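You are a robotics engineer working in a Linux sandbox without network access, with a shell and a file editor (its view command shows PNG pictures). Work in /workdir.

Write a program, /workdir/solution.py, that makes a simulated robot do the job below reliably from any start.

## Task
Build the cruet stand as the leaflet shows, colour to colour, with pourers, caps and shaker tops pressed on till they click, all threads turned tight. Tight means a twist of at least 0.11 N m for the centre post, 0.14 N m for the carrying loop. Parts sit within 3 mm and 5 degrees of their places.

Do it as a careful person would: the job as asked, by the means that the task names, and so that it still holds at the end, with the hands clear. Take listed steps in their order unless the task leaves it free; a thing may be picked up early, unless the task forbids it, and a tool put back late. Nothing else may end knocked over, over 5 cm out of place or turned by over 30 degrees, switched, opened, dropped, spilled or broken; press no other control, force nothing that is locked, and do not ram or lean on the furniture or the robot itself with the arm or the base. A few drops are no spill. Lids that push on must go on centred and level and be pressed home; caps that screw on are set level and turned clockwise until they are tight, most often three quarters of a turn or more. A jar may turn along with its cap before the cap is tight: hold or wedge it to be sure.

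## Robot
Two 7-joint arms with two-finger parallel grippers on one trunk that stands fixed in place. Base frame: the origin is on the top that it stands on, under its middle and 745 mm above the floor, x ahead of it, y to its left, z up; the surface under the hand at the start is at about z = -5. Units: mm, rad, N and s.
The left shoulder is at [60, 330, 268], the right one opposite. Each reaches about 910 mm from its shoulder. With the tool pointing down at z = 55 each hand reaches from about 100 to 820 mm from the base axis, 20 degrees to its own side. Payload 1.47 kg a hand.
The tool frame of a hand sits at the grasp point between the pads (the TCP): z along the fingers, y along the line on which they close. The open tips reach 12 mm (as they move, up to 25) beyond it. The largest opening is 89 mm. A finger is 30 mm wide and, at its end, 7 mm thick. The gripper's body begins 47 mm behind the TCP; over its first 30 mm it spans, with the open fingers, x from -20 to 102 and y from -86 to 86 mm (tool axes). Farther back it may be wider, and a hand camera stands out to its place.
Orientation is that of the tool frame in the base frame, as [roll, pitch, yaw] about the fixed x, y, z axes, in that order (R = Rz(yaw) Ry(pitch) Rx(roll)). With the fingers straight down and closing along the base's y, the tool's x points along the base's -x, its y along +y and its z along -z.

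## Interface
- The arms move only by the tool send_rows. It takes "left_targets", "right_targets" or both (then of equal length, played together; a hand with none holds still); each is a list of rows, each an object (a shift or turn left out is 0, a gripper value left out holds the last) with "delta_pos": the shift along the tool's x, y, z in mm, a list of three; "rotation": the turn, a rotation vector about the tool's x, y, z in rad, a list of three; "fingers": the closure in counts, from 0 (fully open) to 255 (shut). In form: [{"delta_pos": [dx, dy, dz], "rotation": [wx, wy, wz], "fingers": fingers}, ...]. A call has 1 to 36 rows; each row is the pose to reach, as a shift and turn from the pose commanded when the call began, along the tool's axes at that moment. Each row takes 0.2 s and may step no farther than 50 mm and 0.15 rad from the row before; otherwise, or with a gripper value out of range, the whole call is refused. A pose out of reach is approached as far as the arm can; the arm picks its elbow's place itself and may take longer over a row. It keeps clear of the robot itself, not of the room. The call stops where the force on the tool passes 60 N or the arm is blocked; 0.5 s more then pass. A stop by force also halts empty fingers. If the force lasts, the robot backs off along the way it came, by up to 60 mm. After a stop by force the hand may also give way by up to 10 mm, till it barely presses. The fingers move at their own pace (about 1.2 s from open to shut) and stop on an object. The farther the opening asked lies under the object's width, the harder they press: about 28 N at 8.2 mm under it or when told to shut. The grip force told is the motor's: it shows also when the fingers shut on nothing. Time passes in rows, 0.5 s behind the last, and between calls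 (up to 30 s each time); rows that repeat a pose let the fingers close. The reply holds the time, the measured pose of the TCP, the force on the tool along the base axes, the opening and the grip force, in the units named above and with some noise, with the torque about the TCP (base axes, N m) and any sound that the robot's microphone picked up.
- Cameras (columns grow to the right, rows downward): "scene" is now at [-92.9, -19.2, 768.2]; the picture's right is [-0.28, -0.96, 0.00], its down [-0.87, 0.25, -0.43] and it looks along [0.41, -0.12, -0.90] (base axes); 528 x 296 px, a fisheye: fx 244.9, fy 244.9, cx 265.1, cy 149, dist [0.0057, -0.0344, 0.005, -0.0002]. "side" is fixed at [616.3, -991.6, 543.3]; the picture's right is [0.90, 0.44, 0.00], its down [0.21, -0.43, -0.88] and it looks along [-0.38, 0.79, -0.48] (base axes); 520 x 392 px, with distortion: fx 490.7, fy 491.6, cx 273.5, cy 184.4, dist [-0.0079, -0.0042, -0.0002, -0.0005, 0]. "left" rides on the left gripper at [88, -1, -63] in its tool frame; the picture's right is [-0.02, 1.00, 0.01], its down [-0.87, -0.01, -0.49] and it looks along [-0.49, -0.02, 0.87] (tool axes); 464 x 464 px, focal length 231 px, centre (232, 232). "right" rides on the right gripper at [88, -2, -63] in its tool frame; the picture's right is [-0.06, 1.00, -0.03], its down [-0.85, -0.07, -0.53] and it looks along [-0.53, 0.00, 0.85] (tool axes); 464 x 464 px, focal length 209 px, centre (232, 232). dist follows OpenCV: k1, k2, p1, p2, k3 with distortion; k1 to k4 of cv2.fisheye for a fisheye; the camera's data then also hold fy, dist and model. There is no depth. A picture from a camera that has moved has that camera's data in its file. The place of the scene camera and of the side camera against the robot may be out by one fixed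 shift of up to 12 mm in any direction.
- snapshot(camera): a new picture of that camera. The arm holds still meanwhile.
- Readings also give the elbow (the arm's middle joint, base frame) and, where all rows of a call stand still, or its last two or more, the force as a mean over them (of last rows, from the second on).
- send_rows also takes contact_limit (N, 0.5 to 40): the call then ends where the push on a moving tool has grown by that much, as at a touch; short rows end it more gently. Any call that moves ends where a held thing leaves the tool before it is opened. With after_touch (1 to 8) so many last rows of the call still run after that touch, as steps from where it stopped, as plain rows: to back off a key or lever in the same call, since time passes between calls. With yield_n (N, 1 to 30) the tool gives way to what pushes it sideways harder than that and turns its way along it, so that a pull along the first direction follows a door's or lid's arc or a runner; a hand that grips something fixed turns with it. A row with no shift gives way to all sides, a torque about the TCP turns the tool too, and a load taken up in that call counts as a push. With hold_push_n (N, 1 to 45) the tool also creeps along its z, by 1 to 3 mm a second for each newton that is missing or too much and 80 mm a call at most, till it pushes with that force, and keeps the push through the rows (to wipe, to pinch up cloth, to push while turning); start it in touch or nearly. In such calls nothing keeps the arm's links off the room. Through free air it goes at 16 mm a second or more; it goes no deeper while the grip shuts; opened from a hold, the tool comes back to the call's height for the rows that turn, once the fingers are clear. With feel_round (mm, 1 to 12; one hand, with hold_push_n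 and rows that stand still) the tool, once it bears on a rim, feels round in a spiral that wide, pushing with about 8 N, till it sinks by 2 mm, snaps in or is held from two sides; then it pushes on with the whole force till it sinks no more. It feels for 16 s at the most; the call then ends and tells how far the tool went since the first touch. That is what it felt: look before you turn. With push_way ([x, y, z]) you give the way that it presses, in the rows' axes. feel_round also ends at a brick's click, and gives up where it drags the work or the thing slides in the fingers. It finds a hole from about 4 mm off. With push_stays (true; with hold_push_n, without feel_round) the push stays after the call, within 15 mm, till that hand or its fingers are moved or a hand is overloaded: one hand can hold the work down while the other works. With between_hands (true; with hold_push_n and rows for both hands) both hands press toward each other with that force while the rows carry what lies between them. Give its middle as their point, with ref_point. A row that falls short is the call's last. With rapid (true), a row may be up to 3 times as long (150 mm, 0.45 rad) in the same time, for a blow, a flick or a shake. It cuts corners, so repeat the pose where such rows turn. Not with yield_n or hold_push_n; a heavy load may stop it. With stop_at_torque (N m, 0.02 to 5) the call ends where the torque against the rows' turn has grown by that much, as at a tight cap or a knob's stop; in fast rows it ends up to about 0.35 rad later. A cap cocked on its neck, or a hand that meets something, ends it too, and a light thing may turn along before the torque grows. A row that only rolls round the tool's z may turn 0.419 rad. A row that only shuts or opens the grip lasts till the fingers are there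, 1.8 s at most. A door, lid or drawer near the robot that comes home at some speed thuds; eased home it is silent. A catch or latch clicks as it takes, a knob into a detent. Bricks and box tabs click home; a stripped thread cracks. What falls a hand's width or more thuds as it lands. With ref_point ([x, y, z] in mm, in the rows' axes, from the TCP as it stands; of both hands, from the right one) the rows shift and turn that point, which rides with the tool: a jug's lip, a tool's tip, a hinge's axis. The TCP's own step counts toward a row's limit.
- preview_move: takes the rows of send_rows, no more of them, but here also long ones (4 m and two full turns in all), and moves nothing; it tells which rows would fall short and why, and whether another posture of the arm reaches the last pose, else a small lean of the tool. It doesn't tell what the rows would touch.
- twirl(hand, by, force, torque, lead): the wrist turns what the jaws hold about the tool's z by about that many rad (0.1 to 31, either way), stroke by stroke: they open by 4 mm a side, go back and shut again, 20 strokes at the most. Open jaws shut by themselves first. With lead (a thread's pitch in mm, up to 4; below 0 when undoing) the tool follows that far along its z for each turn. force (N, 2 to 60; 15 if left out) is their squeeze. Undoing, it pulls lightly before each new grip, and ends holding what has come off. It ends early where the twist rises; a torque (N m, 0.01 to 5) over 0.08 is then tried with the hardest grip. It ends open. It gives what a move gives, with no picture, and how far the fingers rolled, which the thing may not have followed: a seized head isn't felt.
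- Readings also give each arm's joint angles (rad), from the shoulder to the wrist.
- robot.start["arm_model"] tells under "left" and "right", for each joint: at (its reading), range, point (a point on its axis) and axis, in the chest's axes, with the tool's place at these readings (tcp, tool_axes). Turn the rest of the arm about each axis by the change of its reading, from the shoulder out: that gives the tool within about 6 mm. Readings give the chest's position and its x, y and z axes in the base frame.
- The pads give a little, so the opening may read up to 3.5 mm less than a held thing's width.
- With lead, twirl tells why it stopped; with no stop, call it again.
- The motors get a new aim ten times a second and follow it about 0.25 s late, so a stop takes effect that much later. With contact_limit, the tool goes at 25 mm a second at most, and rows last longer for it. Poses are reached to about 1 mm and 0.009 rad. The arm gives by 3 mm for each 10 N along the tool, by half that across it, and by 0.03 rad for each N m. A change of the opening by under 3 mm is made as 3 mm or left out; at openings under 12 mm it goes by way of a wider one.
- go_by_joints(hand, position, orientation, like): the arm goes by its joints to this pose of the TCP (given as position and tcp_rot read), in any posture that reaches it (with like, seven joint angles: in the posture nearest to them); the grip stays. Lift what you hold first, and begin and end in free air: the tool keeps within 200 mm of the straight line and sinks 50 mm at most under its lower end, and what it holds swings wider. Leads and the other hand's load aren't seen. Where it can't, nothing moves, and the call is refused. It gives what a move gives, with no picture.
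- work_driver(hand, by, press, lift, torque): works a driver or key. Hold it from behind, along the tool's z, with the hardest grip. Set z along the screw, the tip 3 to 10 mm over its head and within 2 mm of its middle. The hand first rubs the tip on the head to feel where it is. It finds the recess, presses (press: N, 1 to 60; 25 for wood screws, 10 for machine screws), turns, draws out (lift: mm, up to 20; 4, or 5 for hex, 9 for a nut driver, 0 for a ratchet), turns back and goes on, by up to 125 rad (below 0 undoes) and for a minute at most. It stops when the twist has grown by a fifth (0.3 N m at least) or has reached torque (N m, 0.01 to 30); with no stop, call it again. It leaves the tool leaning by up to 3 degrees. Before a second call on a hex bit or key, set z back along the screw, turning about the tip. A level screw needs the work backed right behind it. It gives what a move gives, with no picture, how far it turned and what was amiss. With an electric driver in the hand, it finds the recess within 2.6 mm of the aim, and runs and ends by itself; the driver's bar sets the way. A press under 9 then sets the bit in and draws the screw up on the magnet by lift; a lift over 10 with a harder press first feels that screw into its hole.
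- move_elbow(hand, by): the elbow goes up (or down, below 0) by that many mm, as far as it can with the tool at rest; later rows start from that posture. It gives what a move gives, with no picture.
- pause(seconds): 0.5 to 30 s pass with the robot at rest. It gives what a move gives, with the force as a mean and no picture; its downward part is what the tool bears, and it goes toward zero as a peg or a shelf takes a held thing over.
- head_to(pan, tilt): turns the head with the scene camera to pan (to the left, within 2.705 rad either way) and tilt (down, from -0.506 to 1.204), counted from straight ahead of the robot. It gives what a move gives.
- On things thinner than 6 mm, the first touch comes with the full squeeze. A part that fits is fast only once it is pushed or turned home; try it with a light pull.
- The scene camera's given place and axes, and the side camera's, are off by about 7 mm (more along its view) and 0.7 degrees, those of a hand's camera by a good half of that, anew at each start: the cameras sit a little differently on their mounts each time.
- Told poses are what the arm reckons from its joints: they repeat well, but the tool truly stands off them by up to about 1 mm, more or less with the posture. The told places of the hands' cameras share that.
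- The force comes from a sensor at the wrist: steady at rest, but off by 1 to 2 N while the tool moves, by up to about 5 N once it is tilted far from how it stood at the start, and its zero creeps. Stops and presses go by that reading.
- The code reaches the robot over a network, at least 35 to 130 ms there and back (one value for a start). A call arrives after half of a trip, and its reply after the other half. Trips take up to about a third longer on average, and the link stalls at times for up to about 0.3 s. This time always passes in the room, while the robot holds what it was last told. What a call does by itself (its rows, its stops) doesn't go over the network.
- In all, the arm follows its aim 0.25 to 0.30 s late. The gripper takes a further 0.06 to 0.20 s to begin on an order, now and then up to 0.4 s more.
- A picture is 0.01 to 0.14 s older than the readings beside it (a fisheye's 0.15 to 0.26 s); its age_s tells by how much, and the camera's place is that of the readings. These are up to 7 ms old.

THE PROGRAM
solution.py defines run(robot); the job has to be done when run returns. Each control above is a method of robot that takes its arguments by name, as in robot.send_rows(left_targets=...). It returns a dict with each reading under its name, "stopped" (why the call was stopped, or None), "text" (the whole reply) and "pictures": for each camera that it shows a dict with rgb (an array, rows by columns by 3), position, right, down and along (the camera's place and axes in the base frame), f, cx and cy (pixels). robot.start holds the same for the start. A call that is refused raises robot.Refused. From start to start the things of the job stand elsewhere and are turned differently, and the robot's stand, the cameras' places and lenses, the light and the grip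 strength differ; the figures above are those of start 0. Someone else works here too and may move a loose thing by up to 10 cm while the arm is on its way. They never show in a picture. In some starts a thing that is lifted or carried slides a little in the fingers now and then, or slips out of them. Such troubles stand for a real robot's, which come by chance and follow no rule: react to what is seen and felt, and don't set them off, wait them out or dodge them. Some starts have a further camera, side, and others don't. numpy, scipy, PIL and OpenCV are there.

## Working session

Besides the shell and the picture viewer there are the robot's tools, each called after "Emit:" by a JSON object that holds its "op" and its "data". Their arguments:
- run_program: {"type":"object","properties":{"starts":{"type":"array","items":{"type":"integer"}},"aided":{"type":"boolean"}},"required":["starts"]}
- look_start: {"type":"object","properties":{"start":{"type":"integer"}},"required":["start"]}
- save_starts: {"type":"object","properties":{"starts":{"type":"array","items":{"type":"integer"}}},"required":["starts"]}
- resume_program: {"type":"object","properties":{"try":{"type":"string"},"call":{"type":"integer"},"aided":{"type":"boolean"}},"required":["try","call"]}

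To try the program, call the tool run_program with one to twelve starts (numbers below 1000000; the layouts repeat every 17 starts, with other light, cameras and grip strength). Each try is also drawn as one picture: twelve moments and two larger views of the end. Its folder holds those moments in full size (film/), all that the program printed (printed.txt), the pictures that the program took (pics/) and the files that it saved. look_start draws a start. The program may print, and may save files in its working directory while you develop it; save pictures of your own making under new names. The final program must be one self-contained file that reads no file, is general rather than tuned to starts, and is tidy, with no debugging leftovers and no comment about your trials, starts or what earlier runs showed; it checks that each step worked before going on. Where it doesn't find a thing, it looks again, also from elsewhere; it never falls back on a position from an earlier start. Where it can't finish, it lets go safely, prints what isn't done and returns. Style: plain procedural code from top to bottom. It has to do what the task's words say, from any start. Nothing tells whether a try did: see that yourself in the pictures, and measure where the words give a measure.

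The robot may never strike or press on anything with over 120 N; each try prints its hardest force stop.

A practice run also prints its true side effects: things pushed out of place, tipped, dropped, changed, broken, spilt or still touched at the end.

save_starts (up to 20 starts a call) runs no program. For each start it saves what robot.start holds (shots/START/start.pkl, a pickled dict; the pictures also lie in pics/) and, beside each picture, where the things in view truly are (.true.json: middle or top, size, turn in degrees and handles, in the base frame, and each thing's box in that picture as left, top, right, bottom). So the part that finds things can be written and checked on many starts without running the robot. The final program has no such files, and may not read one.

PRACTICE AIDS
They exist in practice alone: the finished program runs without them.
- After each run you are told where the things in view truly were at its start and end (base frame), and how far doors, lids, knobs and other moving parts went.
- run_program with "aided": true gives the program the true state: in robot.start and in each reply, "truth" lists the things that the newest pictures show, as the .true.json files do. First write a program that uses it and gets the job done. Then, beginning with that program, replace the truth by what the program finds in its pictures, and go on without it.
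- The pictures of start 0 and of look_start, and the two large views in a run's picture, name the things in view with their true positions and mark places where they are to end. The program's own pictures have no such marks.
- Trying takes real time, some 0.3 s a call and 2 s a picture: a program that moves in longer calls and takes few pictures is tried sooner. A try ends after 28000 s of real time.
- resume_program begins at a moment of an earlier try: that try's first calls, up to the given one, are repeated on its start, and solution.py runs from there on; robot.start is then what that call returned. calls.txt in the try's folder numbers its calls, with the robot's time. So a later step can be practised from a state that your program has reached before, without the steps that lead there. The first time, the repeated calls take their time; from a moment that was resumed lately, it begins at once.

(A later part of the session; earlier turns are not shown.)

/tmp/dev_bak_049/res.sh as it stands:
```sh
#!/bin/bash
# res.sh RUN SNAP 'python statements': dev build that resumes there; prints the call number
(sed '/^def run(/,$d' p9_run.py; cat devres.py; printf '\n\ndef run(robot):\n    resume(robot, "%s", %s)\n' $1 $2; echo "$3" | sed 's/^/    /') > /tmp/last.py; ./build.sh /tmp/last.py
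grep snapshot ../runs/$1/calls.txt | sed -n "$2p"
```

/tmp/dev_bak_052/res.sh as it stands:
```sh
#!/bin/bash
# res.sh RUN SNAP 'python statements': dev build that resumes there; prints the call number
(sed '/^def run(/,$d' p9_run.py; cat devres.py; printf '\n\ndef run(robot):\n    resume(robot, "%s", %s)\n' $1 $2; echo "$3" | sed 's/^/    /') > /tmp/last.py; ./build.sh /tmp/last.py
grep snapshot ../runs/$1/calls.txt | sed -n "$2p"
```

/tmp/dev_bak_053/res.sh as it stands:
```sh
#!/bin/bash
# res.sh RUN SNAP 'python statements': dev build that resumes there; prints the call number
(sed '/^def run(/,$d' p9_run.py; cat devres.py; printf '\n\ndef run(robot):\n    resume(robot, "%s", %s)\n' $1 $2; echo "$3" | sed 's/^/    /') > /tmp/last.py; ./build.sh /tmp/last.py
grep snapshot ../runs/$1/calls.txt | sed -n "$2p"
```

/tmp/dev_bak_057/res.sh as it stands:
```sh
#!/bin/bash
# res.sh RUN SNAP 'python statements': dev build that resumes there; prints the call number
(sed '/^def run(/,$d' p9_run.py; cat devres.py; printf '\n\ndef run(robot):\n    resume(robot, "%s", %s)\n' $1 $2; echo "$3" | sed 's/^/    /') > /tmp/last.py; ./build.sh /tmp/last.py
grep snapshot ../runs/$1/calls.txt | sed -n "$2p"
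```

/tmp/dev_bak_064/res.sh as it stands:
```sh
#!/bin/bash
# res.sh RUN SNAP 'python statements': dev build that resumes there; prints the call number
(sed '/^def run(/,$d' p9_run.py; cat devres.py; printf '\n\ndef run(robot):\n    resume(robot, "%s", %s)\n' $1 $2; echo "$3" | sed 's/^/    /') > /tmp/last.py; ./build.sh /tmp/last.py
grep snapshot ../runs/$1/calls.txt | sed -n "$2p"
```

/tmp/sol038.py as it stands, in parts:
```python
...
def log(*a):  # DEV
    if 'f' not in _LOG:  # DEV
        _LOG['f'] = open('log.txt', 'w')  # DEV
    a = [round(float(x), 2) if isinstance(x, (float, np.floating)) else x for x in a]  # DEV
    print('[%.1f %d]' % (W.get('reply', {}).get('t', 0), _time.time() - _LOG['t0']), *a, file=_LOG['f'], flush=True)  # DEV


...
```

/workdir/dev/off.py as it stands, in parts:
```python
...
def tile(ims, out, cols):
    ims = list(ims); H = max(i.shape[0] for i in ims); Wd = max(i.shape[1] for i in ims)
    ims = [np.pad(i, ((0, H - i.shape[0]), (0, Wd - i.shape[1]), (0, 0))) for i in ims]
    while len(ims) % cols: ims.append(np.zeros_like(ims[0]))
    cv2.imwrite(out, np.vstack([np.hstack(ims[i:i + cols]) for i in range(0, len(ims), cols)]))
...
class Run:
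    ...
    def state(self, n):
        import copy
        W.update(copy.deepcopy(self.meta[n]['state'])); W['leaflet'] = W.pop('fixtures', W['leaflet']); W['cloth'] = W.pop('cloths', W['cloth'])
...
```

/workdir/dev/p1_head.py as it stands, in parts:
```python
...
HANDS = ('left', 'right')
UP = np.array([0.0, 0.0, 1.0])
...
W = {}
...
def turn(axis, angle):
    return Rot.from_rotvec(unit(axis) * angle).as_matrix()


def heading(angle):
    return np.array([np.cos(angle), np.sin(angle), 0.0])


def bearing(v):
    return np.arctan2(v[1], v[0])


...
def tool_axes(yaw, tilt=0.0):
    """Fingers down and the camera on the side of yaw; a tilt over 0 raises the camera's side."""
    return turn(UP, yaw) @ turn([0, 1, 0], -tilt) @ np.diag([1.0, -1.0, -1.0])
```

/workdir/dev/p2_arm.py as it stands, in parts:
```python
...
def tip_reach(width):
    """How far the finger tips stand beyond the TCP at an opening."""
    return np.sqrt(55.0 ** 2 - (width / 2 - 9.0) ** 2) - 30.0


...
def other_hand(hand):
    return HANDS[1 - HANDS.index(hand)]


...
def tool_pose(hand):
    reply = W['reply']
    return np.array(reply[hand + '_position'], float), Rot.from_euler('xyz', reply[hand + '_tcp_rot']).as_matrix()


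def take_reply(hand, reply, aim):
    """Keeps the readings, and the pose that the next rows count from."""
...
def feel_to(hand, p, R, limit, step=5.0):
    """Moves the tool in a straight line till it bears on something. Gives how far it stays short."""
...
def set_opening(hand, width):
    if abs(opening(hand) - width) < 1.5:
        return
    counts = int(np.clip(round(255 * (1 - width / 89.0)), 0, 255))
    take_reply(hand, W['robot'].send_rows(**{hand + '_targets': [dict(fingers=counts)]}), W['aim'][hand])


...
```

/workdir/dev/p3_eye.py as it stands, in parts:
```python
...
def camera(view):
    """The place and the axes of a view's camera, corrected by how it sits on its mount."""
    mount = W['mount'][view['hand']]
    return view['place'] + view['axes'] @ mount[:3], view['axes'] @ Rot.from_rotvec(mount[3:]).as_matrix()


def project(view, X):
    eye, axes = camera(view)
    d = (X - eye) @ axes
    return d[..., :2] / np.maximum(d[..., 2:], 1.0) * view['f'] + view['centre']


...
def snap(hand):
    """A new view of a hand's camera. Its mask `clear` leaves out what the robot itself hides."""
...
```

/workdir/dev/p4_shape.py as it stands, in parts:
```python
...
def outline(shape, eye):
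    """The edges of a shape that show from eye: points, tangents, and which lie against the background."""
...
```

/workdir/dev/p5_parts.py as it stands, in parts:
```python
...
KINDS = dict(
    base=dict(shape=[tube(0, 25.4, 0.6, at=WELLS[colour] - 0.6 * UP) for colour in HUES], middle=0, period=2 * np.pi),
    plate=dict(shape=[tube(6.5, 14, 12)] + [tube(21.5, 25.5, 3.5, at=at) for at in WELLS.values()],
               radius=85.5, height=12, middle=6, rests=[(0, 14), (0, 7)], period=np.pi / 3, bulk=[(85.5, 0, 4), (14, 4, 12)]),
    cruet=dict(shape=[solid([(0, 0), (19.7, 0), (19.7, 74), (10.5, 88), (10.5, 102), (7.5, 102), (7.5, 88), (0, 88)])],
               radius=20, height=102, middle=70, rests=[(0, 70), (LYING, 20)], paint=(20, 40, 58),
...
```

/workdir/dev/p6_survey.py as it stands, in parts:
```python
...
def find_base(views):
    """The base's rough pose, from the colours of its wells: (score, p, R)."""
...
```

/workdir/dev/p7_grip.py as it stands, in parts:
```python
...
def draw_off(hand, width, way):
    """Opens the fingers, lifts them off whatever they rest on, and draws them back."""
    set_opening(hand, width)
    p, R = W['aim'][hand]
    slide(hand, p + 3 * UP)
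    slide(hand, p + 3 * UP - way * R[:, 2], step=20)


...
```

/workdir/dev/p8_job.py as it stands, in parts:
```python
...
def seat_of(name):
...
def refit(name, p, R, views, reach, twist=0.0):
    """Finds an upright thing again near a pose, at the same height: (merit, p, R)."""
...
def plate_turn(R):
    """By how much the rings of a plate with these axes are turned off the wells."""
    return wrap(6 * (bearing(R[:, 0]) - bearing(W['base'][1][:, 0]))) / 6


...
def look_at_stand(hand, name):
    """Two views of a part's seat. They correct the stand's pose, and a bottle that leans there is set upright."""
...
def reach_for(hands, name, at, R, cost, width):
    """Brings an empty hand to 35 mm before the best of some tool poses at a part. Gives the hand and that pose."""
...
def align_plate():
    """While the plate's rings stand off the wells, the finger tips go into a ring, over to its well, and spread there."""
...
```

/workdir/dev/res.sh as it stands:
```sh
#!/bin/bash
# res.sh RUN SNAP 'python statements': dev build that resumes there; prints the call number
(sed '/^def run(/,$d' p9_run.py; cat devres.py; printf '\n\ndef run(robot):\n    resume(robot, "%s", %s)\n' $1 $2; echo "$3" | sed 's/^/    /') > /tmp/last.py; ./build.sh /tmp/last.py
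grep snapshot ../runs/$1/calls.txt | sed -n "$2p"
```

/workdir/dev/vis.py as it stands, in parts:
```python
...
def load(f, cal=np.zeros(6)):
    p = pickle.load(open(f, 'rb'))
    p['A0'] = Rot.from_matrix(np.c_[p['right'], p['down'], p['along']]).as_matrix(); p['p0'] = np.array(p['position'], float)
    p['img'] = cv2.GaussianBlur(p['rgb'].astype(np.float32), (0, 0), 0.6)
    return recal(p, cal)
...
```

```bash
cd /workdir/dev; cat > u1.py <<'E'
# base and plate angle in the pictures of a try without log (calibration from a logged try of the same start)
exec(open('off.py').read())
import json
r=Run('066_start506'); r.state(100)
m=r.meta[100]; h=m['hand']; rep=m['state']['reply']
p0=np.array(rep[h+'_position']); R0=Rot.from_euler('xyz',rep[h+'_tcp_rot']).as_matrix()
A0=np.c_[m['picture']['right'],m['picture']['down'],m['picture']['along']]
cam_R=R0.T@A0; cam_p=(np.array(m['picture']['position'])-p0)@R0
print(h,cam_p)
d='/workdir/runs/065_start506'
pics=sorted([f for f in glob.glob(d+'/pics/*.png') if not os.path.basename(f).startswith('000')],key=lambda f:int(os.path.basename(f).split('_')[0]))
calls=[int(l.split()[0]) for l in open(d+'/calls.txt') if 'snapshot' in l]
P=dict(zip(calls,pics))
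def view(c):
    j=json.load(open(P[c][:-4]+'.json')); A=np.c_[j['right'],j['down'],j['along']]; R=Rot.from_matrix(A@cam_R.T).as_matrix(); p=np.array(j['position'])-R@cam_p
    W['reply']=dict(rep,left_position=p,left_tcp_rot=Rot.from_matrix(R).as_euler('xyz'),left_width=88.7)
    W['robot'].pic=dict(j,rgb=cv2.imread(P[c])[:,:,::-1]); v=snap('left'); v['n']=c; return v
if __name__=='__main__':
    base=W['base']; print(base[0]); ims=[]
    for cs in ((129,131),(170,172),(197,200),(223,225),(327,329),(342,345),(357,360),(372,375),(442,445),(457,459),(470,472),(483,485),(547,550),(566,569),(625,628),(646,649)):
        V=[view(c) for c in cs]
        _,rp,rR=find_base(V)
        s,p,R=max(refit('base',*base,V,9,0.4),refit('base',np.r_[rp[:2],base[0][2]],rR,V,9,0.2),key=lambda f:f[0]); base=(np.r_[p[:2],base[0][2]],R); W['base']=base
        s2,p2,R2=refit('plate',base[0]+30.2*UP,R,V,6,0.52)
        print(cs,'base %.2f'%s,p,'%.1f'%np.degrees(bearing(R[:,0])),'plate %.2f'%s2,p2-p,'turn %.1f'%np.degrees(plate_turn(R2)),flush=True)
E
python u1.py; grep -n "base\|plate " ../runs/066_start506/log.txt | head -40
```

```text
left [ 91.71  -3.69 -65.36]
[311.7  276.25  16.88]
(129, 131) base 0.84 [309.17 276.48  16.55] 5.3 plate 0.10 [ 4.83  0.75 31.4 ] turn -27.7
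(170, 172) base 0.84 [309.73 276.37  16.68] 5.2 plate 0.11 [ 2.   -0.19 30.66] turn -24.9
(197, 200) base 0.48 [309.64 276.82  16.67] 5.2 plate 0.63 [ 0.26  0.71 29.98] turn -0.7
(223, 225) base 0.50 [309.66 276.2   17.06] 5.3 plate 0.64 [ 0.45  0.66 30.79] turn -0.4
(327, 329) base 0.45 [312.38 275.62  16.24] 5.0 plate 0.62 [ 0.66  0.63 30.69] turn 6.9
(342, 345) base 0.50 [314.78 273.89  16.31] 3.5 plate 0.63 [ 0.46  0.14 30.3 ] turn 6.4
(357, 360) base 0.52 [317.9  271.42  16.27] 1.9 plate 0.63 [ 0.39 -0.05 30.41] turn 6.1
(372, 375) base 0.51 [321.07 268.35  16.44] 0.0 plate 0.64 [ 0.5   0.04 30.34] turn 6.1
(442, 445) base 0.46 [321.49 272.16  16.36] -2.0 plate 0.65 [ 0.76  0.44 30.63] turn 6.1
(457, 459) base 0.49 [324.83 269.51  16.63] -3.9 plate 0.61 [ 0.83  0.45 30.73] turn 5.8
(470, 472) base 0.48 [323.98 265.93  16.55] -5.6 plate 0.59 [ 0.73  0.52 30.56] turn 5.7
(483, 485) base 0.48 [323.46 262.04  16.54] -7.6 plate 0.60 [ 0.87  0.53 30.72] turn 5.6
(547, 550) base 0.37 [324.96 264.77  16.49] -9.3 plate 0.55 [ 0.39 -0.05 30.36] turn 5.5
(566, 569) base 0.38 [325.05 265.1   16.71] -9.2 plate 0.56 [ 0.32 -0.15 30.32] turn 5.3
(625, 628) base 0.36 [323.05 265.06  16.58] -10.4 plate 0.43 [ 0.37  0.46 29.75] turn 6.4
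(646, 649) base 0.37 [323.08 264.88  16.26] -10.3 plate 0.45 [ 0.23  0.52 29.94] turn 5.7
6:[10.6 9] base 3.3 [308. 272.  18.]
61:[82.4 85] found plate 0.63 [442.5  617.13   7.92] [0. 0. 1.] [0.52, 0.17, 0.17]
189:[276.7 343] base 0.87 [ 0.32  0.08 -0.31] 5.15
231:[317.7 387] base 0.87 [-0.03  0.11 -0.47] 5.15
233:[317.7 387] == plate 0
234:[317.7 387] grip plate ('left', 0, 0.0, 0.0, 0.7, 4.0) [-0.64  0.2  -0.09  2.33  0.03  0.61 -0.96]
239:[322.6 392] measured plate 0.0 0.7 0.0 [442.23 616.06   7.22] [-0.01  0.07  1.  ] [-0.3  -0.64 -0.72] [38, 39]
240:[322.6 393] grip plate ('left', 0, 0.0, 1.7, 2.4, 5.3) [-0.66  0.22 -0.1   2.28  0.12  0.69 -1.05]
244:[327.7 397] grip plate ('left', 0, 0.0, 1.7, 2.4, 5.3)
245:[327.7 397] still there plate 0.61
250:[332.8 403] in hand plate 1.0 0.47
254:[336.7 409] in hand plate 1.0 0.42
263:[349.7 426] left plate 0.51 0.07
270:[358.3 433] base 0.44 [-0.03  0.07 -0.63] 5.07
271:[358.3 434] plate 0.72 [ 0.4   1.1  30.16] -115.43
272:[358.3 435] INSPECT plate 0.66 [ 0.39  1.08 -0.07] 0.05 [44, 45]
308:[397.1 477] base 0.52 [ 0.3  -0.35 -0.18] 5.14
309:[397.1 477] plate 0.74 [ 0.42  0.66 30.72] -115.48
423:[620.6 866] base 0.43 [ 2.78 -0.45 -0.79] 4.97
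424:[620.6 867] plate 0.69 [ 0.44  0.71 30.06] -115.68
466:[663.0 918] plate 0.68 [ 0.66  0.93 29.86] -115.49
508:[702.8 960] plate 0.71 [ 0.16  1.47 29.79] -115.65
550:[746.2 1003] plate 0.62 [-0.1   0.44 30.06] -115.56
592:[791.4 1046] plate 0.67 [ 1.02  0.29 30.53] -115.72
631:[831.7 1086] plate 0.57 [ 0.33  0.52 30.28] -115.45
669:[869.9 1128] plate 0.39 [ 0.43  0.78 30.  ] -115.59
714:[919.2 1177] plate 0.32 [ 0.76  0.61 30.09] -115.51
759:[964.9 1223] plate 0.43 [ 0.92  0.88 30.01] -115.75
833:[1050.6 1311] plate 0.51 [ 0.63  0.84 30.23] -115.77
879:[1099.2 1361] plate 0.41 [ 0.76  0.88 30.2 ] -115.65
946:[1165.9 1462] plate 0.39 [ 0.92  0.33 29.91] -115.39
1018:[1240.5 1563] plate 0.39 [ 1.02  0.72 30.13] -115.61
1089:[1309.9 1671] plate 0.44 [ 1.05  0.39 30.21] -115.46
1211:[1436.7 1866] plate 0.51 [ 1.28  1.17 30.04] -115.75
1305:[1528.2 1979] plate 0.42 [ 0.89  1.65 29.93] -115.08
1398:[1612.9 2086] plate 0.47 [ 1.46  0.95 29.97] -115.18
1408:[1622.6 2094] plate 0.45 [ 0.86  0.83 30.04] -115.25
1417:[1632.8 2103] plate 0.38 [ 1.32  0.72 30.09] -115.17
1426:[1643.6 2113] plate 0.43 [ 1.11  1.4  29.86] -115.05
1434:[1650.8 2120] plate 0.56 [ 0.61  1.44 30.03] -115.17
```

```bash
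cd /workdir/dev; cat > u2.py <<'E'
__name__='x'
exec(open('u1.py').read())
W['base']=(np.array([309.66,276.2,16.9]),turn(UP,np.radians(5.3)))
ims=[]
for c in (239,246,257):
    v=view(c); p,R=tool_pose('left'); print(c,'tool',p,'z',R[:,2],'lean',np.degrees(np.arccos(-R[2,2])),'cam',v['place'])
    s2,p2,R2=refit('plate',W['base'][0]+[.45,.66,30.5],W['base'][1],[v],3,0.52)
    print('plate %.2f'%s2,p2-W['base'][0],'turn %.1f'%np.degrees(plate_turn(R2)))
    im=cv2.resize(u8(v['rgb'],1.3),None,fx=1.4,fy=1.4)
    X,T,o=outline(KINDS['plate']['shape'],(camera(v)[0]-p2)@R2)
    for q in project(v,X@R2.T+p2)*1.4: cv2.circle(im,tuple(np.round(q).astype(int)),1,(0,255,0),-1)
    ims.append(np.ascontiguousarray(im[::-1,::-1]))
tile(ims[1:],'/tmp/m.png',2)
E
python u2.py
cat > u3.py <<'E'
import glob,re,numpy as np
for f in sorted(glob.glob('/workdir/runs/0[3-6]*/log.txt')):
    base=None; step=None; out=[]; lean=None
    for l in open(f):
        w=l.split()
        if len(w)>3 and w[2]=='==':
            step=' '.join(w[3:-1])
        if len(w)>4 and w[2]=='grip' and w[3]=='loop' and step=='loop' and l.rstrip().endswith(')'): lean=w[5]
        if len(w)>3 and w[2]=='base' and step:
            try: base=float(w[-1])
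            except: pass
        if len(w)>3 and w[2]=='plate' and base is not None and step in('sleeve','loop','orange shaker'):
            out.append('%s %.1f'%(step[:2],(float(w[-1])-base+30)%60-30))
    if any(o.startswith('lo') for o in out): print(f.split('/')[-2],lean,*out)
E
python u3.py | cut -c1-150
```

```text
left [ 91.71  -3.69 -65.36]
239 tool [484.58 384.68  77.73] z [-0.53  0.16 -0.84] lean 33.382043820307416 cam [445.1 394.6 182.8]
plate 0.00 [ 1.61  1.4  30.15] turn -0.4
246 tool [306.73 299.73 180.31] z [ 0.09 -0.92 -0.37] lean 68.03424048184469 cam [293.6 393.8 119.7]
plate 0.47 [-0.16  2.32 29.22] turn -0.3
257 tool [303.33 332.67 176.98] z [ 0.09 -0.92 -0.37] lean 68.08006015699104 cam [291.  426.8 116.3]
plate 0.53 [ 0.21  2.25 29.23] turn 0.2
030_start57 -60, sl 0.9 lo 0.6 or 0.4
030_start59 -68, sl -0.9 lo -0.8 or -0.9
030_start60 -60, sl -0.5 lo -0.6 or -0.4
030_start63 -76, sl 0.9 lo 2.0 or 1.7
030_start65 -60, sl -0.7 lo -0.6 or -0.6
030_start67 -68, sl 0.6 lo 0.5 or 0.6
030_start69 -68, sl -0.5 lo -1.7 or -0.7
030_start70 -52, sl -0.5 lo -0.4 lo -0.7 or -0.8
030_start72 -60, sl 4.9 lo 4.4 or 2.6
030_start75 -68, sl -0.7 lo -0.7 or -0.9
030_start78 -60, sl 0.2 lo 0.3 or 0.0
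030_start81 -76, sl -0.7 lo -0.8 or -0.8
031_start100 -60, sl 0.7 lo -2.3 or -2.1
031_start102 -60, sl 0.5 lo 0.7 or 0.7
031_start103 -68, sl -0.3 lo -0.8 or -0.9
031_start105 -60, sl 1.1 lo 0.9 or 0.7
031_start107 -60, sl 0.6 lo 0.3 or 0.1
031_start113 -60, sl -0.4 lo -0.3 or -0.4
031_start114 -76, sl 0.9 lo 0.8 or 0.5
031_start117 -60, sl 7.0 lo 6.4 or 4.9
031_start119 -60, sl 0.7 lo 0.8 or 0.7
031_start122 -60, sl -2.9 lo -3.0 or -1.1
031_start124 -60, sl 0.6 lo -0.7 or -0.7
031_start130 -52, sl -2.1 lo -1.8 or -1.4
038_start117 -60, sl 1.0 lo 1.1 or 1.2
038_start122 -60, sl -1.7 lo -1.8 or -1.9
038_start140 -60, sl 0.0 lo -0.1 or -0.2
038_start141 -60, sl 1.0 lo 1.1 or 1.3
038_start142 -60, sl 0.8 lo 0.9 or 0.8
038_start143 -68, sl -1.3 lo -1.5 or -1.1
038_start144 -68, sl -0.5 lo -1.1 or -1.2
038_start145 -60, sl -1.3 lo -1.6 or -1.0
038_start146 -60, sl 5.1 lo -0.2 lo -0.0 or 0.7
038_start147 -60, sl -0.2 lo -0.1 or -0.1
038_start148 -76, sl 0.6 lo 0.6 or 0.5
038_start149 -60, sl -3.3 lo -0.9 lo -0.7 or -0.7
044_start140 -60, sl -0.2 lo -0.6 or -0.7
049_start146 -60, sl 1.6 lo 1.5 or 1.6
049_start150 -60, sl -0.8 lo -0.8 or -0.9
049_start151 -60, sl -1.2 lo -1.3 or -1.2
049_start152 -68, sl 0.9 lo 0.7 or 0.9
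049_start153 -60, sl 0.4 lo 0.3 or 0.3
049_start154 -68, sl -0.8 lo -0.2 or -0.5
049_start155 -60, sl -1.5 lo -1.4 or -1.3
049_start156 -60, sl -11.9 lo 0.2 lo -0.3 or -0.4
049_start157 -60, sl -0.2 lo -0.3 or -0.3
049_start158 -60, sl 1.1 lo 1.0 or 1.0
049_start159 -60, sl 0.7 lo 0.7 or 0.5
049_start160 -68, sl -0.6 lo -0.9 or -0.8
055_start203 -68, sl 1.1 lo 0.9 or 0.9
055_start208 -60, sl 0.5 lo 0.1 or 0.2
055_start220 -68, sl 0.7 lo 0.7 or 0.6
055_start225 -60, sl 0.1 lo 0.0 or -0.0
055_start237 -68, sl -25.2 lo -8.3 lo -0.5 lo -9.0 or 0.6 or 0.6
055_start254 -68, sl 0.7 lo 0.5 or 0.5
055_start271 -68, sl 0.9 lo 0.8 or 0.8
055_start288 -68, sl 0.8 lo 0.5 or 0.4
057_start203 -68, sl 1.0 lo 0.8 or 0.8
057_start208 -52, sl 0.2 lo -1.1 or -1.0
057_start225 -60, sl -0.1 lo -0.1 or -0.2
057_start237 -68, sl -0.1 lo -0.2 or -0.1
057_start254 -68, sl 0.9 lo 0.9 or 0.9
057_start271 -68, sl 0.1 lo 0.3 or 0.2
057_start288 -68, sl 0.2 lo -0.1 or -0.2
057_start305 -68, sl 0.9 lo 0.8 or 0.8
064_start430 -60, sl -0.2 lo -0.2 or -0.2
064_start431 -60, sl 0.2 lo 0.4 or 0.3
064_start432 -68, sl -0.9 lo -1.1 or -1.0
064_start433 -68, sl -0.8 lo -0.8 or -1.1
064_start434 -60, sl -2.0 lo 2.1 lo 1.4 lo 1.3 or 1.2
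064_start435 -60, sl 0.1 lo 0.8 or 0.7
064_start436 -52, sl 0.0 lo -0.1 or -0.1
064_start437 -76, sl 0.9 lo 0.3 or 0.3
064_start438 -68, sl -0.8 lo -0.9 or -0.9
064_start441 -68, sl -0.1 lo -0.2 or -0.2
064_start452 -60, sl -2.3 lo 0.3 lo 0.1 or -0.1
064_start454 -76, sl 0.9 lo -5.2 or -0.7 or -0.7
066_start506 -68, sl -0.6 lo -0.7 or -0.5
```

View /tmp/m.png

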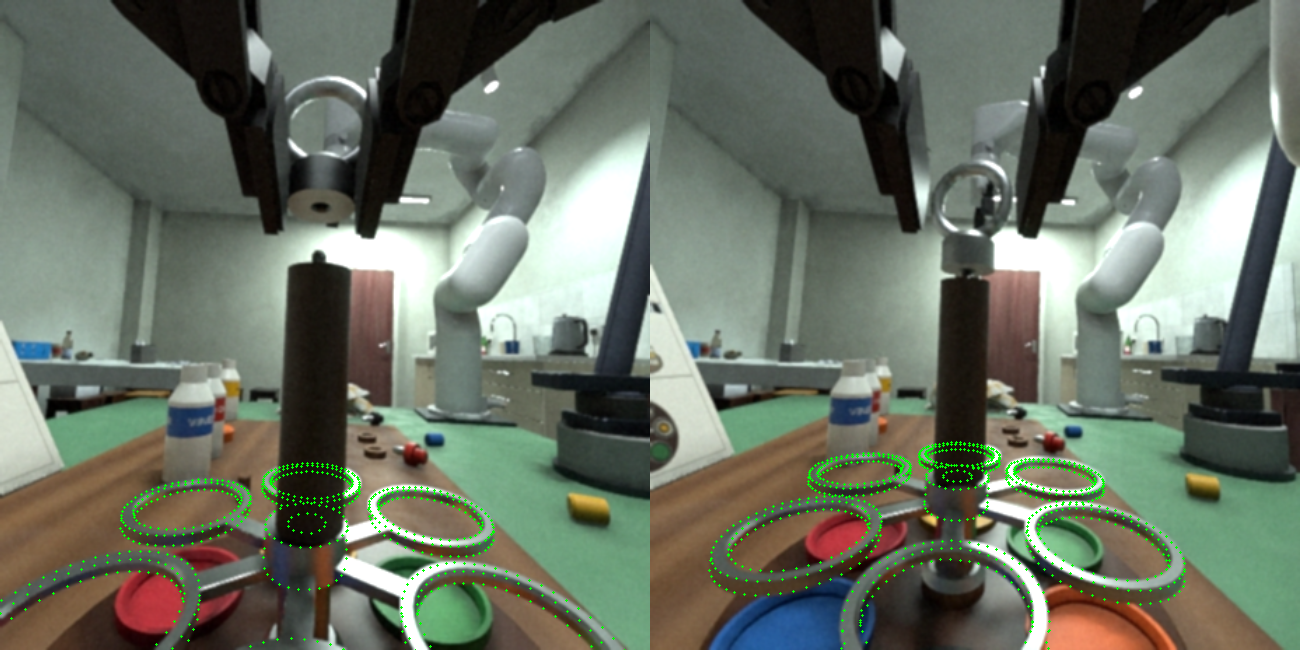

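```bash
cd /workdir/dev; sed -n 1,72p p5_parts.py; sed -n 59,84p p2_arm.py; sed -n 415,430p ../runs/066_start506/log.txt | cut -c1-200; grep -n "== orange shaker 0" -A22 ../runs/064_start454/log.txt | cut -c1-200
```

```text
# ---------------------------------------------------------------- the parts

# The wells, counterclockwise round the base. The first lies 30 degrees left of the board's x.
COLOURS = ('blue', 'black', 'orange', 'green', 'yellow', 'red')
CRUETS, SHAKERS = ('black', 'yellow', 'blue', 'red'), ('orange', 'green')
WELLS = {colour: 60 * heading(np.radians(30 + 60 * k)) for k, colour in enumerate(COLOURS)}
BOTTLES, SMALL = ('cruet', 'shaker'), ('pourer', 'cap', 'top')
LYING, OVER = np.pi / 2, np.pi

# Each kind stands on z = 0 of its own frame. middle: the height of the point that it is sought by;
# rests: its tilt, and that point's height over the ground, in the ways that it can rest;
# paint: the radius and the heights at which it shows its colour; period: the turn after which it looks the same.
KINDS = dict(
    base=dict(shape=[tube(0, 25.4, 0.6, at=WELLS[colour] - 0.6 * UP) for colour in HUES], middle=0, period=2 * np.pi),
    plate=dict(shape=[tube(6.5, 14, 12)] + [tube(21.5, 25.5, 3.5, at=at) for at in WELLS.values()],
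               radius=85.5, height=12, middle=6, rests=[(0, 14), (0, 7)], period=np.pi / 3, bulk=[(85.5, 0, 4), (14, 4, 12)]),
    cruet=dict(shape=[solid([(0, 0), (19.7, 0), (19.7, 74), (10.5, 88), (10.5, 102), (7.5, 102), (7.5, 88), (0, 88)])],
               radius=20, height=102, middle=70, rests=[(0, 70), (LYING, 20)], paint=(20, 40, 58),
               bulk=[(20, 0, 77), (15.5, 77, 85), (10.5, 85, 102)]),
    shaker=dict(shape=[solid([(0, 0), (20, 0), (20, 67), (17.5, 70), (17.5, 78), (13.5, 78), (13.5, 68), (0, 68)])],
                radius=20, height=78, middle=65, rests=[(0, 65), (LYING, 20)], paint=(20, 38, 57)),
    top=dict(shape=[solid([(0, 9), (18, 9), (18, 0), (21.3, 0), (21.3, 11), (18.5, 13), (0, 13)])],
             radius=21.3, height=13, middle=6.5, rests=[(0, 6.5), (LYING, 21.3), (OVER, 6.5)], paint=(12, 13, 13)),
    loop=dict(shape=[tube(0, 13, 14), solid([(18 + 2.4 * np.cos(a), 2.4 + 2.4 * np.sin(a)) for a in np.arange(8) * np.pi / 4],
                                           at=(-2.4, 0, 34.5), axis=(1, 0, 0))],
              radius=20.5, height=55, middle=17, rests=[(1.81, 11.2), (0, 17)], period=np.pi, bulk=[(13, 0, 19), (20.5, 19, 55)]),
    post=dict(shape=[solid([(0, 0), (13.5, 0), (13.5, 4), (9, 4), (9, 33), (6, 33), (6, 133), (3, 133), (3, 143), (0, 143)])],
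              radius=13.5, height=143, middle=30, rests=[(0, 30), (1.63, 11.7)], bulk=[(13.5, 0, 4), (9, 4, 33), (6, 33, 143)]),
    sleeve=dict(shape=[tube(6.7, 11.5, 89)], radius=11.5, height=89, middle=80, rests=[(0, 80), (LYING, 11.5)]),
    pourer=dict(shape=[solid([(0, 0), (6, 0), (7, 2), (7, 10), (12.3, 10), (12.3, 20), (3.7, 20), (3.7, 31), (2.3, 39), (0, 39)])],
                radius=12.3, height=39, middle=15, rests=[(LYING, 12.3), (0, 15), (2.056, 13.2), (1.01, 13.1)],
                paint=(10, 14, 16), bulk=[(7, 0, 10), (12.3, 10, 20), (4, 20, 39)]),
    cap=dict(shape=[solid([(0, 19), (4.2, 19), (4.2, 2.5), (6.2, 0), (9.1, 0), (9.35, 21.3), (7.8, 22.8), (0, 22.8)])],
             radius=9.5, height=23, middle=11.5, rests=[(LYING, 9.5), (0, 11.5), (OVER, 11.5)], paint=(8, 8, 15)))

PARTS = ['post', 'plate', 'sleeve', 'loop'] + [f'{colour} {kind}' for kind, colours in (
    ('shaker', SHAKERS), ('cruet', CRUETS), ('pourer', CRUETS), ('cap', CRUETS), ('top', SHAKERS)) for colour in colours]


def kind_of(name):
    return name.split()[-1]


def colour_of(name):
    return name.split()[0]


def middle_of(name):
    part = W['parts'][name]
    return part['p'] + KINDS[kind_of(name)]['middle'] * part['R'][:, 2]


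def part_blocks(name):
    part, kind = W['parts'][name], KINDS[kind_of(name)]
    return [block(part['p'] + (low + high) / 2 * part['R'][:, 2], [0, 0, (high - low) / 2], radius, part['R'])
            for radius, low, high in kind.get('bulk', [(kind['radius'], 0, kind['height'])])]


def part_balls(name):
    """Balls round a part, in its own frame."""
    kind = KINDS[kind_of(name)]
    if name == 'plate':
        return np.array([[*(r * heading(a) + 4 * UP), 12] for r in (40, 76) for a in np.arange(0, 6.2, 17 / r)])
    return np.array([[0, 0, z, kind['radius'] + 2] for z in np.linspace(6, kind['height'] - 6, int(kind['height'] / 12))])


# ---------------------------------------------------------------- the board

BOARD_TOP, BOARD_THICKNESS = -16.6, 8.0

def tip_reach(width):
    """How far the finger tips stand beyond the TCP at an opening."""
    return np.sqrt(55.0 ** 2 - (width / 2 - 9.0) ** 2) - 30.0


def hand_balls(width):
    """Balls (x, y, z, radius) that fill the hand, in its tool frame; those of the fingers come first."""
    tip, balls = tip_reach(width), []
    for side in (-1, 1):
        balls += [(x, side * (width / 2 + 3.5), tip - z, 3.5) for x in (-12, -4, 4, 12) for z in (3, 12, 23, 35)]
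        balls += [(x, side * (width / 2 + 9), tip - z, 5) for x in (-5, 5) for z in (18, 32)]
    for side in (-1, 1):
        balls += [(0, side * (width / 2 + 12), tip - 47, 14), (0, side * (width / 2 + 26), tip - 61, 13),
                  (0, side * (56 + 0.25 * width), -33 - 0.38 * width, 13)]
    for z in (-56, -74, -94, -116, -138):
        back, front = -12 + 0.16 * (z + 56), 21 - 0.08 * (z + 56)
        balls += [(x, y, z, 12) for x in (back, front) for y in (-43, -26, -9, 9, 26, 43)]
        balls += [(4, y, z, 12) for y in ((-43, -26, -9, 9, 26, 43) if z == -56 else (-43, 43))]
    balls += [(x, y, z, 9) for x in (-51, -38) for y in (-16, 0, 16) for z in (-88, -101, -114)]
    balls += [(93, 0, -79, 27), (72, 0, -97, 12), (52, 0, -111, 12), (0, 45, -165, 14), (0, -45, -165, 14)]
    balls += [(0, 0, z, 46) for z in (-165, -200, -235, -268)]
    return np.array(balls, float)


FINGER_BALLS = 40

[612.6 859]    . left [311.7 276.6 198.2] e [-0.1  0.1  0. ] F [ 0.4  0.8 -0.4] T [-0.11  0.02  0.  ] w 53.2 0.1
[613.4 860]    . left [311.3 276.  193.8] e [-0.5 -0.5 -7.4] F [ 0.3  0.9 -0.4] T [-0.12  0.    0.01] w 53.2 0.0
[614.9 861]    . left [311.3 276.7 263.6] e [-0.47 -0.17 -7.6 ] F [ 0.4  0.9 -0.2] T [-0.13  0.01  0.  ] w 53.2 0.0
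[617.0 862]    . left [351.8 300.7 223.2] e [ 0.69 -0.35 -0.29] F [ 0.   0.8 -0.4] T [-0.11 -0.02  0.06] w 53.2 0.0
[618.5 863]    . left [351.7 300.7 223.1] e [ 0.59 -0.35 -0.39] F [ 0.1  0.9 -0.2] T [-0.13 -0.02  0.06] w 88.8 0.2
[618.5 864]    snap 61 left
[620.6 865]    . left [333.3 234.4 223.1] e [ 0.02 -0.1  -0.39] F [ 0.3  0.7 -0.3] T [-0.07  0.02  0.05] w 88.8 0.0
[620.6 866]    snap 62 left
[620.6 866] base 0.43 [ 2.78 -0.45 -0.79] 4.97
[620.6 867] plate 0.69 [ 0.44  0.71 30.06] -115.68
[620.6 867] INSPECT loop 0.46 [-0.77 -0.4   0.36] 0.59 [61, 62]
[620.6 867] == orange shaker 0
[620.6 867] grip orange shaker ('left', -45, 0.0, 1.0, 1.6, 5.5) [-0.54  0.47 -0.13  1.89 -0.56  1.34 -0.65]
[623.6 869]    . left [388.9 355.9 259.3] e [ 0.25  0.83 -0.7 ] F [ 0.2  1.  -0.6] T [-0.11  0.01  0.06] w 88.8 0.1
[625.3 871]    . left [272.9 695.4 164.7] e [-0.35 -0.43 -0.27] F [ 0.   1.  -0.4] T [-0.14 -0.02  0.02] w 88.8 0.1
[625.3 871]    snap 63 left
381:[604.3 1127] == orange shaker 0
382-[608.1 1130]    . right [ 382.7 -133.5  223.5] e [ 0.12  0.37 -0.15] F [ 0.4  0.4 -0.5] T [-0.04  0.12 -0.01] w 0.0 20.5
383-[609.5 1132]    . right [424.7 -84.  205.7] e [ 0.4   0.13 -0.61] F [ 0.6 -0.2  0.1] T [ 0.03  0.07 -0.04] w 0.0 21.2
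384-[610.7 1134]    . right [400.  -97.   99.4] e [-0.37  0.1  -0.32] F [0.3 0.  0.4] T [ 0.02  0.04 -0.02] w 0.0 21.6
385-[612.8 1136]    . right [ 392.4 -101.2   65.7] e [-0.36  0.03 -0.11] F [0.1 0.4 0.1] T [-0.04  0.03 -0.01] w 0.0 20.5
386-[614.4 1138]    . right [389.5 -94.8  65.9] e [ 0.27 -0.09  0.09] F [ 0.2 -0.1  0.6] T [-0.01  0.03 -0.02] w 0.0 21.3
387-[615.9 1142]    . right [388.9 -95.6  66.5] e [-0.33 -0.89  0.69] F [-2.8 -2.7  4. ] T [-0.01  0.07 -0.02] w 23.4 0.1
388-[617.4 1145]    . right [389.  -94.5  65.7] e [-0.23  0.21 -0.11] F [0.  0.1 0.2] T [ 0.01  0.01 -0.01] w 0.0 23.0
389-[618.3 1146]    . right [388.9 -94.7  68.8] e [-0.33  0.01 -0.01] F [0.1 0.2 0.1] T [-0.02  0.03 -0.01] w 0.0 22.2
390-[619.5 1148]    . right [396.9 -90.5 102.7] e [ 0.06  0.09 -0.02] F [-0.2 -0.1  0.3] T [ 0.03  0.   -0.03] w 0.0 22.8
391-[621.3 1150]    . right [ 400.9 -134.4  259.7] e [-0.17  0.16 -0.3 ] F [ 0.1  0.3 -0.6] T [-0.03  0.09 -0.01] w 0.0 22.3
392-[624.5 1153]    . right [ 391.3 -230.8  110. ] e [-0.21 -0.56 -0.08] F [-0.7  0.4 -0.9] T [ 0.06  0.04 -0.06] w 0.0 23.2
393-[626.6 1155]    . right [ 391.5 -229.7  109.8] e [-0.01  0.54 -0.28] F [-0.8  0.3 -1.2] T [ 0.11  0.03 -0.09] w 88.5 0.0
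394-[626.6 1156]    snap 61 right
395-[628.8 1158]    . right [ 345.4 -158.8  259.2] e [-0.41  0.1  -0.8 ] F [-0.4 -0.1  0.1] T [ 0.02 -0.02 -0.02] w 88.5 0.2
396-[630.1 1160]    . right [ 286.2 -104.3  214.8] e [ 0.3  -0.2  -0.65] F [-0.2 -0.5  1.1] T [0.11 0.03 0.02] w 88.5 0.1
397-[630.1 1161]    snap 62 right
398-[630.1 1161] base 0.56 [-0.09  0.22 -0.14] 3.5
399-[630.1 1162] plate 0.7 [-0.52 -0.29 29.52] 62.85
400-[630.1 1163] grip orange shaker ('right', -20, 0.0, 0.0, 0.4, 1.9) [-0.11  0.27 -0.04  2.03 -0.31  1.07 -0.76]
401-[634.7 1167]    . right [ 491.6 -462.5  166.9] e [0.94 1.5  0.07] F [0.4 0.  1. ] T [ 0.07  0.06 -0.04] w 88.5 0.0
402-[634.7 1167]    snap 63 right
403-[638.5 1170]    . right [ 478.3 -461.9  165.8] e [ 0.56 -0.11 -0.06] F [-0.4 -0.1 -0.3] T [ 0.02 -0.03 -0.02] w 88.5 0.1
```

```bash
cd /workdir/dev; cat > /tmp/exp.py <<'E'
def report(tag):
    t = W['reply'].get('truth') or []
    print(tag, 'turn %.1f' % np.degrees(plate_turn(W['parts']['plate']['R'])), 'base', W['base'][0], '%.1f' % np.degrees(bearing(W['base'][1][:, 0])), [(x.get('name'), x.get('turn')) for x in t if any(k in str(x.get('name')) for k in ('post', 'loop', 'plate', 'sleeve'))])
def grip_turn(angle, push):
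    plate = W['parts']['plate']; hand = 'left'
    yaws = np.tile(bearing(plate['R'][:, 0]) + np.arange(6) * np.pi / 3, 2)
    R = np.array([tool_axes(yaw, tilt) for yaw, tilt in zip(yaws, np.repeat([-0.25, -0.4], 6))])
    tips = np.r_[plate['p'][:2], seat_of('plate')[2] - 6] + [52 * heading(yaw) for yaw in yaws]
    hand, at, R = reach_for((hand, other_hand(hand)), 'plate', tips - tip_reach(29) * R[:, :, 2], R, np.repeat([0, 2], 6), 42)
    log('EXP', angle, push, hand, R)
    if not hand: print('no hand'); return
    if feel_to(hand, at, R, 4) < 2:
        set_opening(hand, 0)
        for k in range(4):
            down = -W['aim'][hand][1][2]
            rows = [dict(rotation=(down * angle / 4 * (k + 1) / 2).tolist()) for k in range(2)]
            take_reply(hand, W['robot'].send_rows(**{hand + '_targets': rows}, hold_push_n=push, push_way=down.tolist(), ref_point=((plate['p'] - tool_pose(hand)[0]) @ tool_pose(hand)[1]).tolist()), None)
    draw_off(hand, 47, 35)
    look_at_stand(hand, 'plate')
for h in HANDS: W['aim'][h] = tool_pose(h); W['trail'][h] = []
W['base'] = (np.array([312.38, 275.62, W['base'][0][2]]), W['base'][1])
look_at_stand('left', 'plate'); report('start')
print((W['reply'].get('truth') or [None])[0])
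grip_turn(plate_turn(W['parts']['plate']['R']), 10); report('aligned')
grip_turn(0.12, 10); report('cw 6.9')
grip_turn(plate_turn(W['parts']['plate']['R']), 10); report('aligned')
grip_turn(-0.12, 10); report('ccw 6.9')
align_plate(); report('old align')
E
./res.sh 066_start506 63 "$(cat /tmp/exp.py)"
```

```text
unused: ['_copy', 'survey', 'build']
318 625.4 s snapshot
```

Emit:
{"op": "resume_program", "data": {"try": "065_start506", "call": 329, "aided": true}}

```text
start 506: the program ran to its end; ended at 770 s after 95 calls; force stops 0; side effects: none; picture: runs/067_start506/film.png
truly, at the start (base frame, mm): ring plate middle [442.0, 616.0, 12.0], turned -41.0 degrees; wooden sleeve middle [524.0, 105.0, 44.0], turned -11.0 degrees; soy cruet middle [304.0, 564.0, 50.0], turned -2.0 degrees; vinegar cruet middle [442.0, 101.0, 50.0], turned 89.0 degrees; chilli cruet middle [455.0, 43.0, 50.0], turned -142.0 degrees; sesame cruet middle [507.0, -149.0, 50.0], turned 136.0 degrees; pepper shaker middle [335.0, 44.0, 38.0], turned 61.0 degrees; spice shaker middle [281.0, 708.0, 38.0], turned -162.0 degrees; centre post middle [340.0, 449.0, 71.0], turned 104.0 degrees; carrying loop middle [498.0, 379.0, 8.0], turned 72.0 degrees; black pourer middle [256.0, -165.0, 12.0], turned -158.0 degrees; black spout cap middle [99.0, 565.0, 1.0], turned -172.0 degrees; blue pourer middle [173.0, 453.0, 12.0], turned 93.0 degrees; blue spout cap middle [173.0, -89.0, 1.0], turned -69.0 degrees; red pourer middle [230.0, 27.0, 12.0], turned 136.0 degrees; red spout cap middle [33.0, 567.0, 1.0], turned -86.0 degrees
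truly, at the end (base frame, mm): ring plate middle [317.0, 276.0, 51.0], turned 151.0 degrees; wooden sleeve middle [316.0, 275.0, 102.0], turned 27.0 degrees; soy cruet middle [304.0, 564.0, 50.0], turned -2.0 degrees; vinegar cruet middle [443.0, 101.0, 50.0], turned 89.0 degrees; chilli cruet middle [455.0, 43.0, 50.0], turned -142.0 degrees; sesame cruet middle [507.0, -149.0, 50.0], turned 136.0 degrees; pepper shaker middle [335.0, 44.0, 38.0], turned 61.0 degrees; spice shaker middle [281.0, 708.0, 38.0], turned -162.0 degrees; centre post middle [316.0, 276.0, 83.0], turned 9.0 degrees; carrying loop middle [316.0, 276.0, 175.0], turned -42.0 degrees; black pourer middle [255.0, -163.0, 12.0], turned 118.0 degrees; black spout cap middle [99.0, 565.0, 1.0], turned -172.0 degrees; blue pourer middle [171.0, 453.0, 12.0], turned -177.0 degrees; blue spout cap middle [173.0, -89.0, 1.0], turned -69.0 degrees; red pourer middle [228.0, 25.0, 12.0], turned -129.0 degrees; red spout cap middle [33.0, 567.0, 1.0], turned -86.0 degrees
start turn 7.1 base [312.44 275.75  16.88] 4.9 [('ring plate', None), ('wooden sleeve', None), ('centre post', None), ('carrying loop', None)]
{'name': 'ring plate', 'centre': [312.0, 276.0, 51.0], 'size': [171.0, 153.0, 12.0], 'yaw': 162.0, 'tilt': 0, 'foot_top_z': [45.0, 58.0]}
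aligned turn 3.1 base [311.47 273.33  16.88] 4.2 [('ring plate', None), ('wooden sleeve', None), ('centre post', None), ('carrying loop', None)]
cw 6.9 turn -0.4 base [315.53 274.42  16.88] 1.2 [('ring plate', None), ('wooden sleeve', None), ('centre post', None), ('carrying loop', None)]
aligned turn -0.3 base [315.8  275.53  16.88] 1.1 [('ring plate', None), ('wooden sleeve', None), ('centre post', None), ('carrying loop', None)]
ccw 6.9 turn 6.1 base [316.12 276.42  16.88] 1.0 [('ring plate', None), ('wooden sleeve', None), ('centre post', None), ('carrying loop', None)]
old align turn 0.1 base [316.16 276.28  16.88] 1.1 [('ring plate', None), ('wooden sleeve', None), ('centre post', None), ('carrying loop', None)]
```

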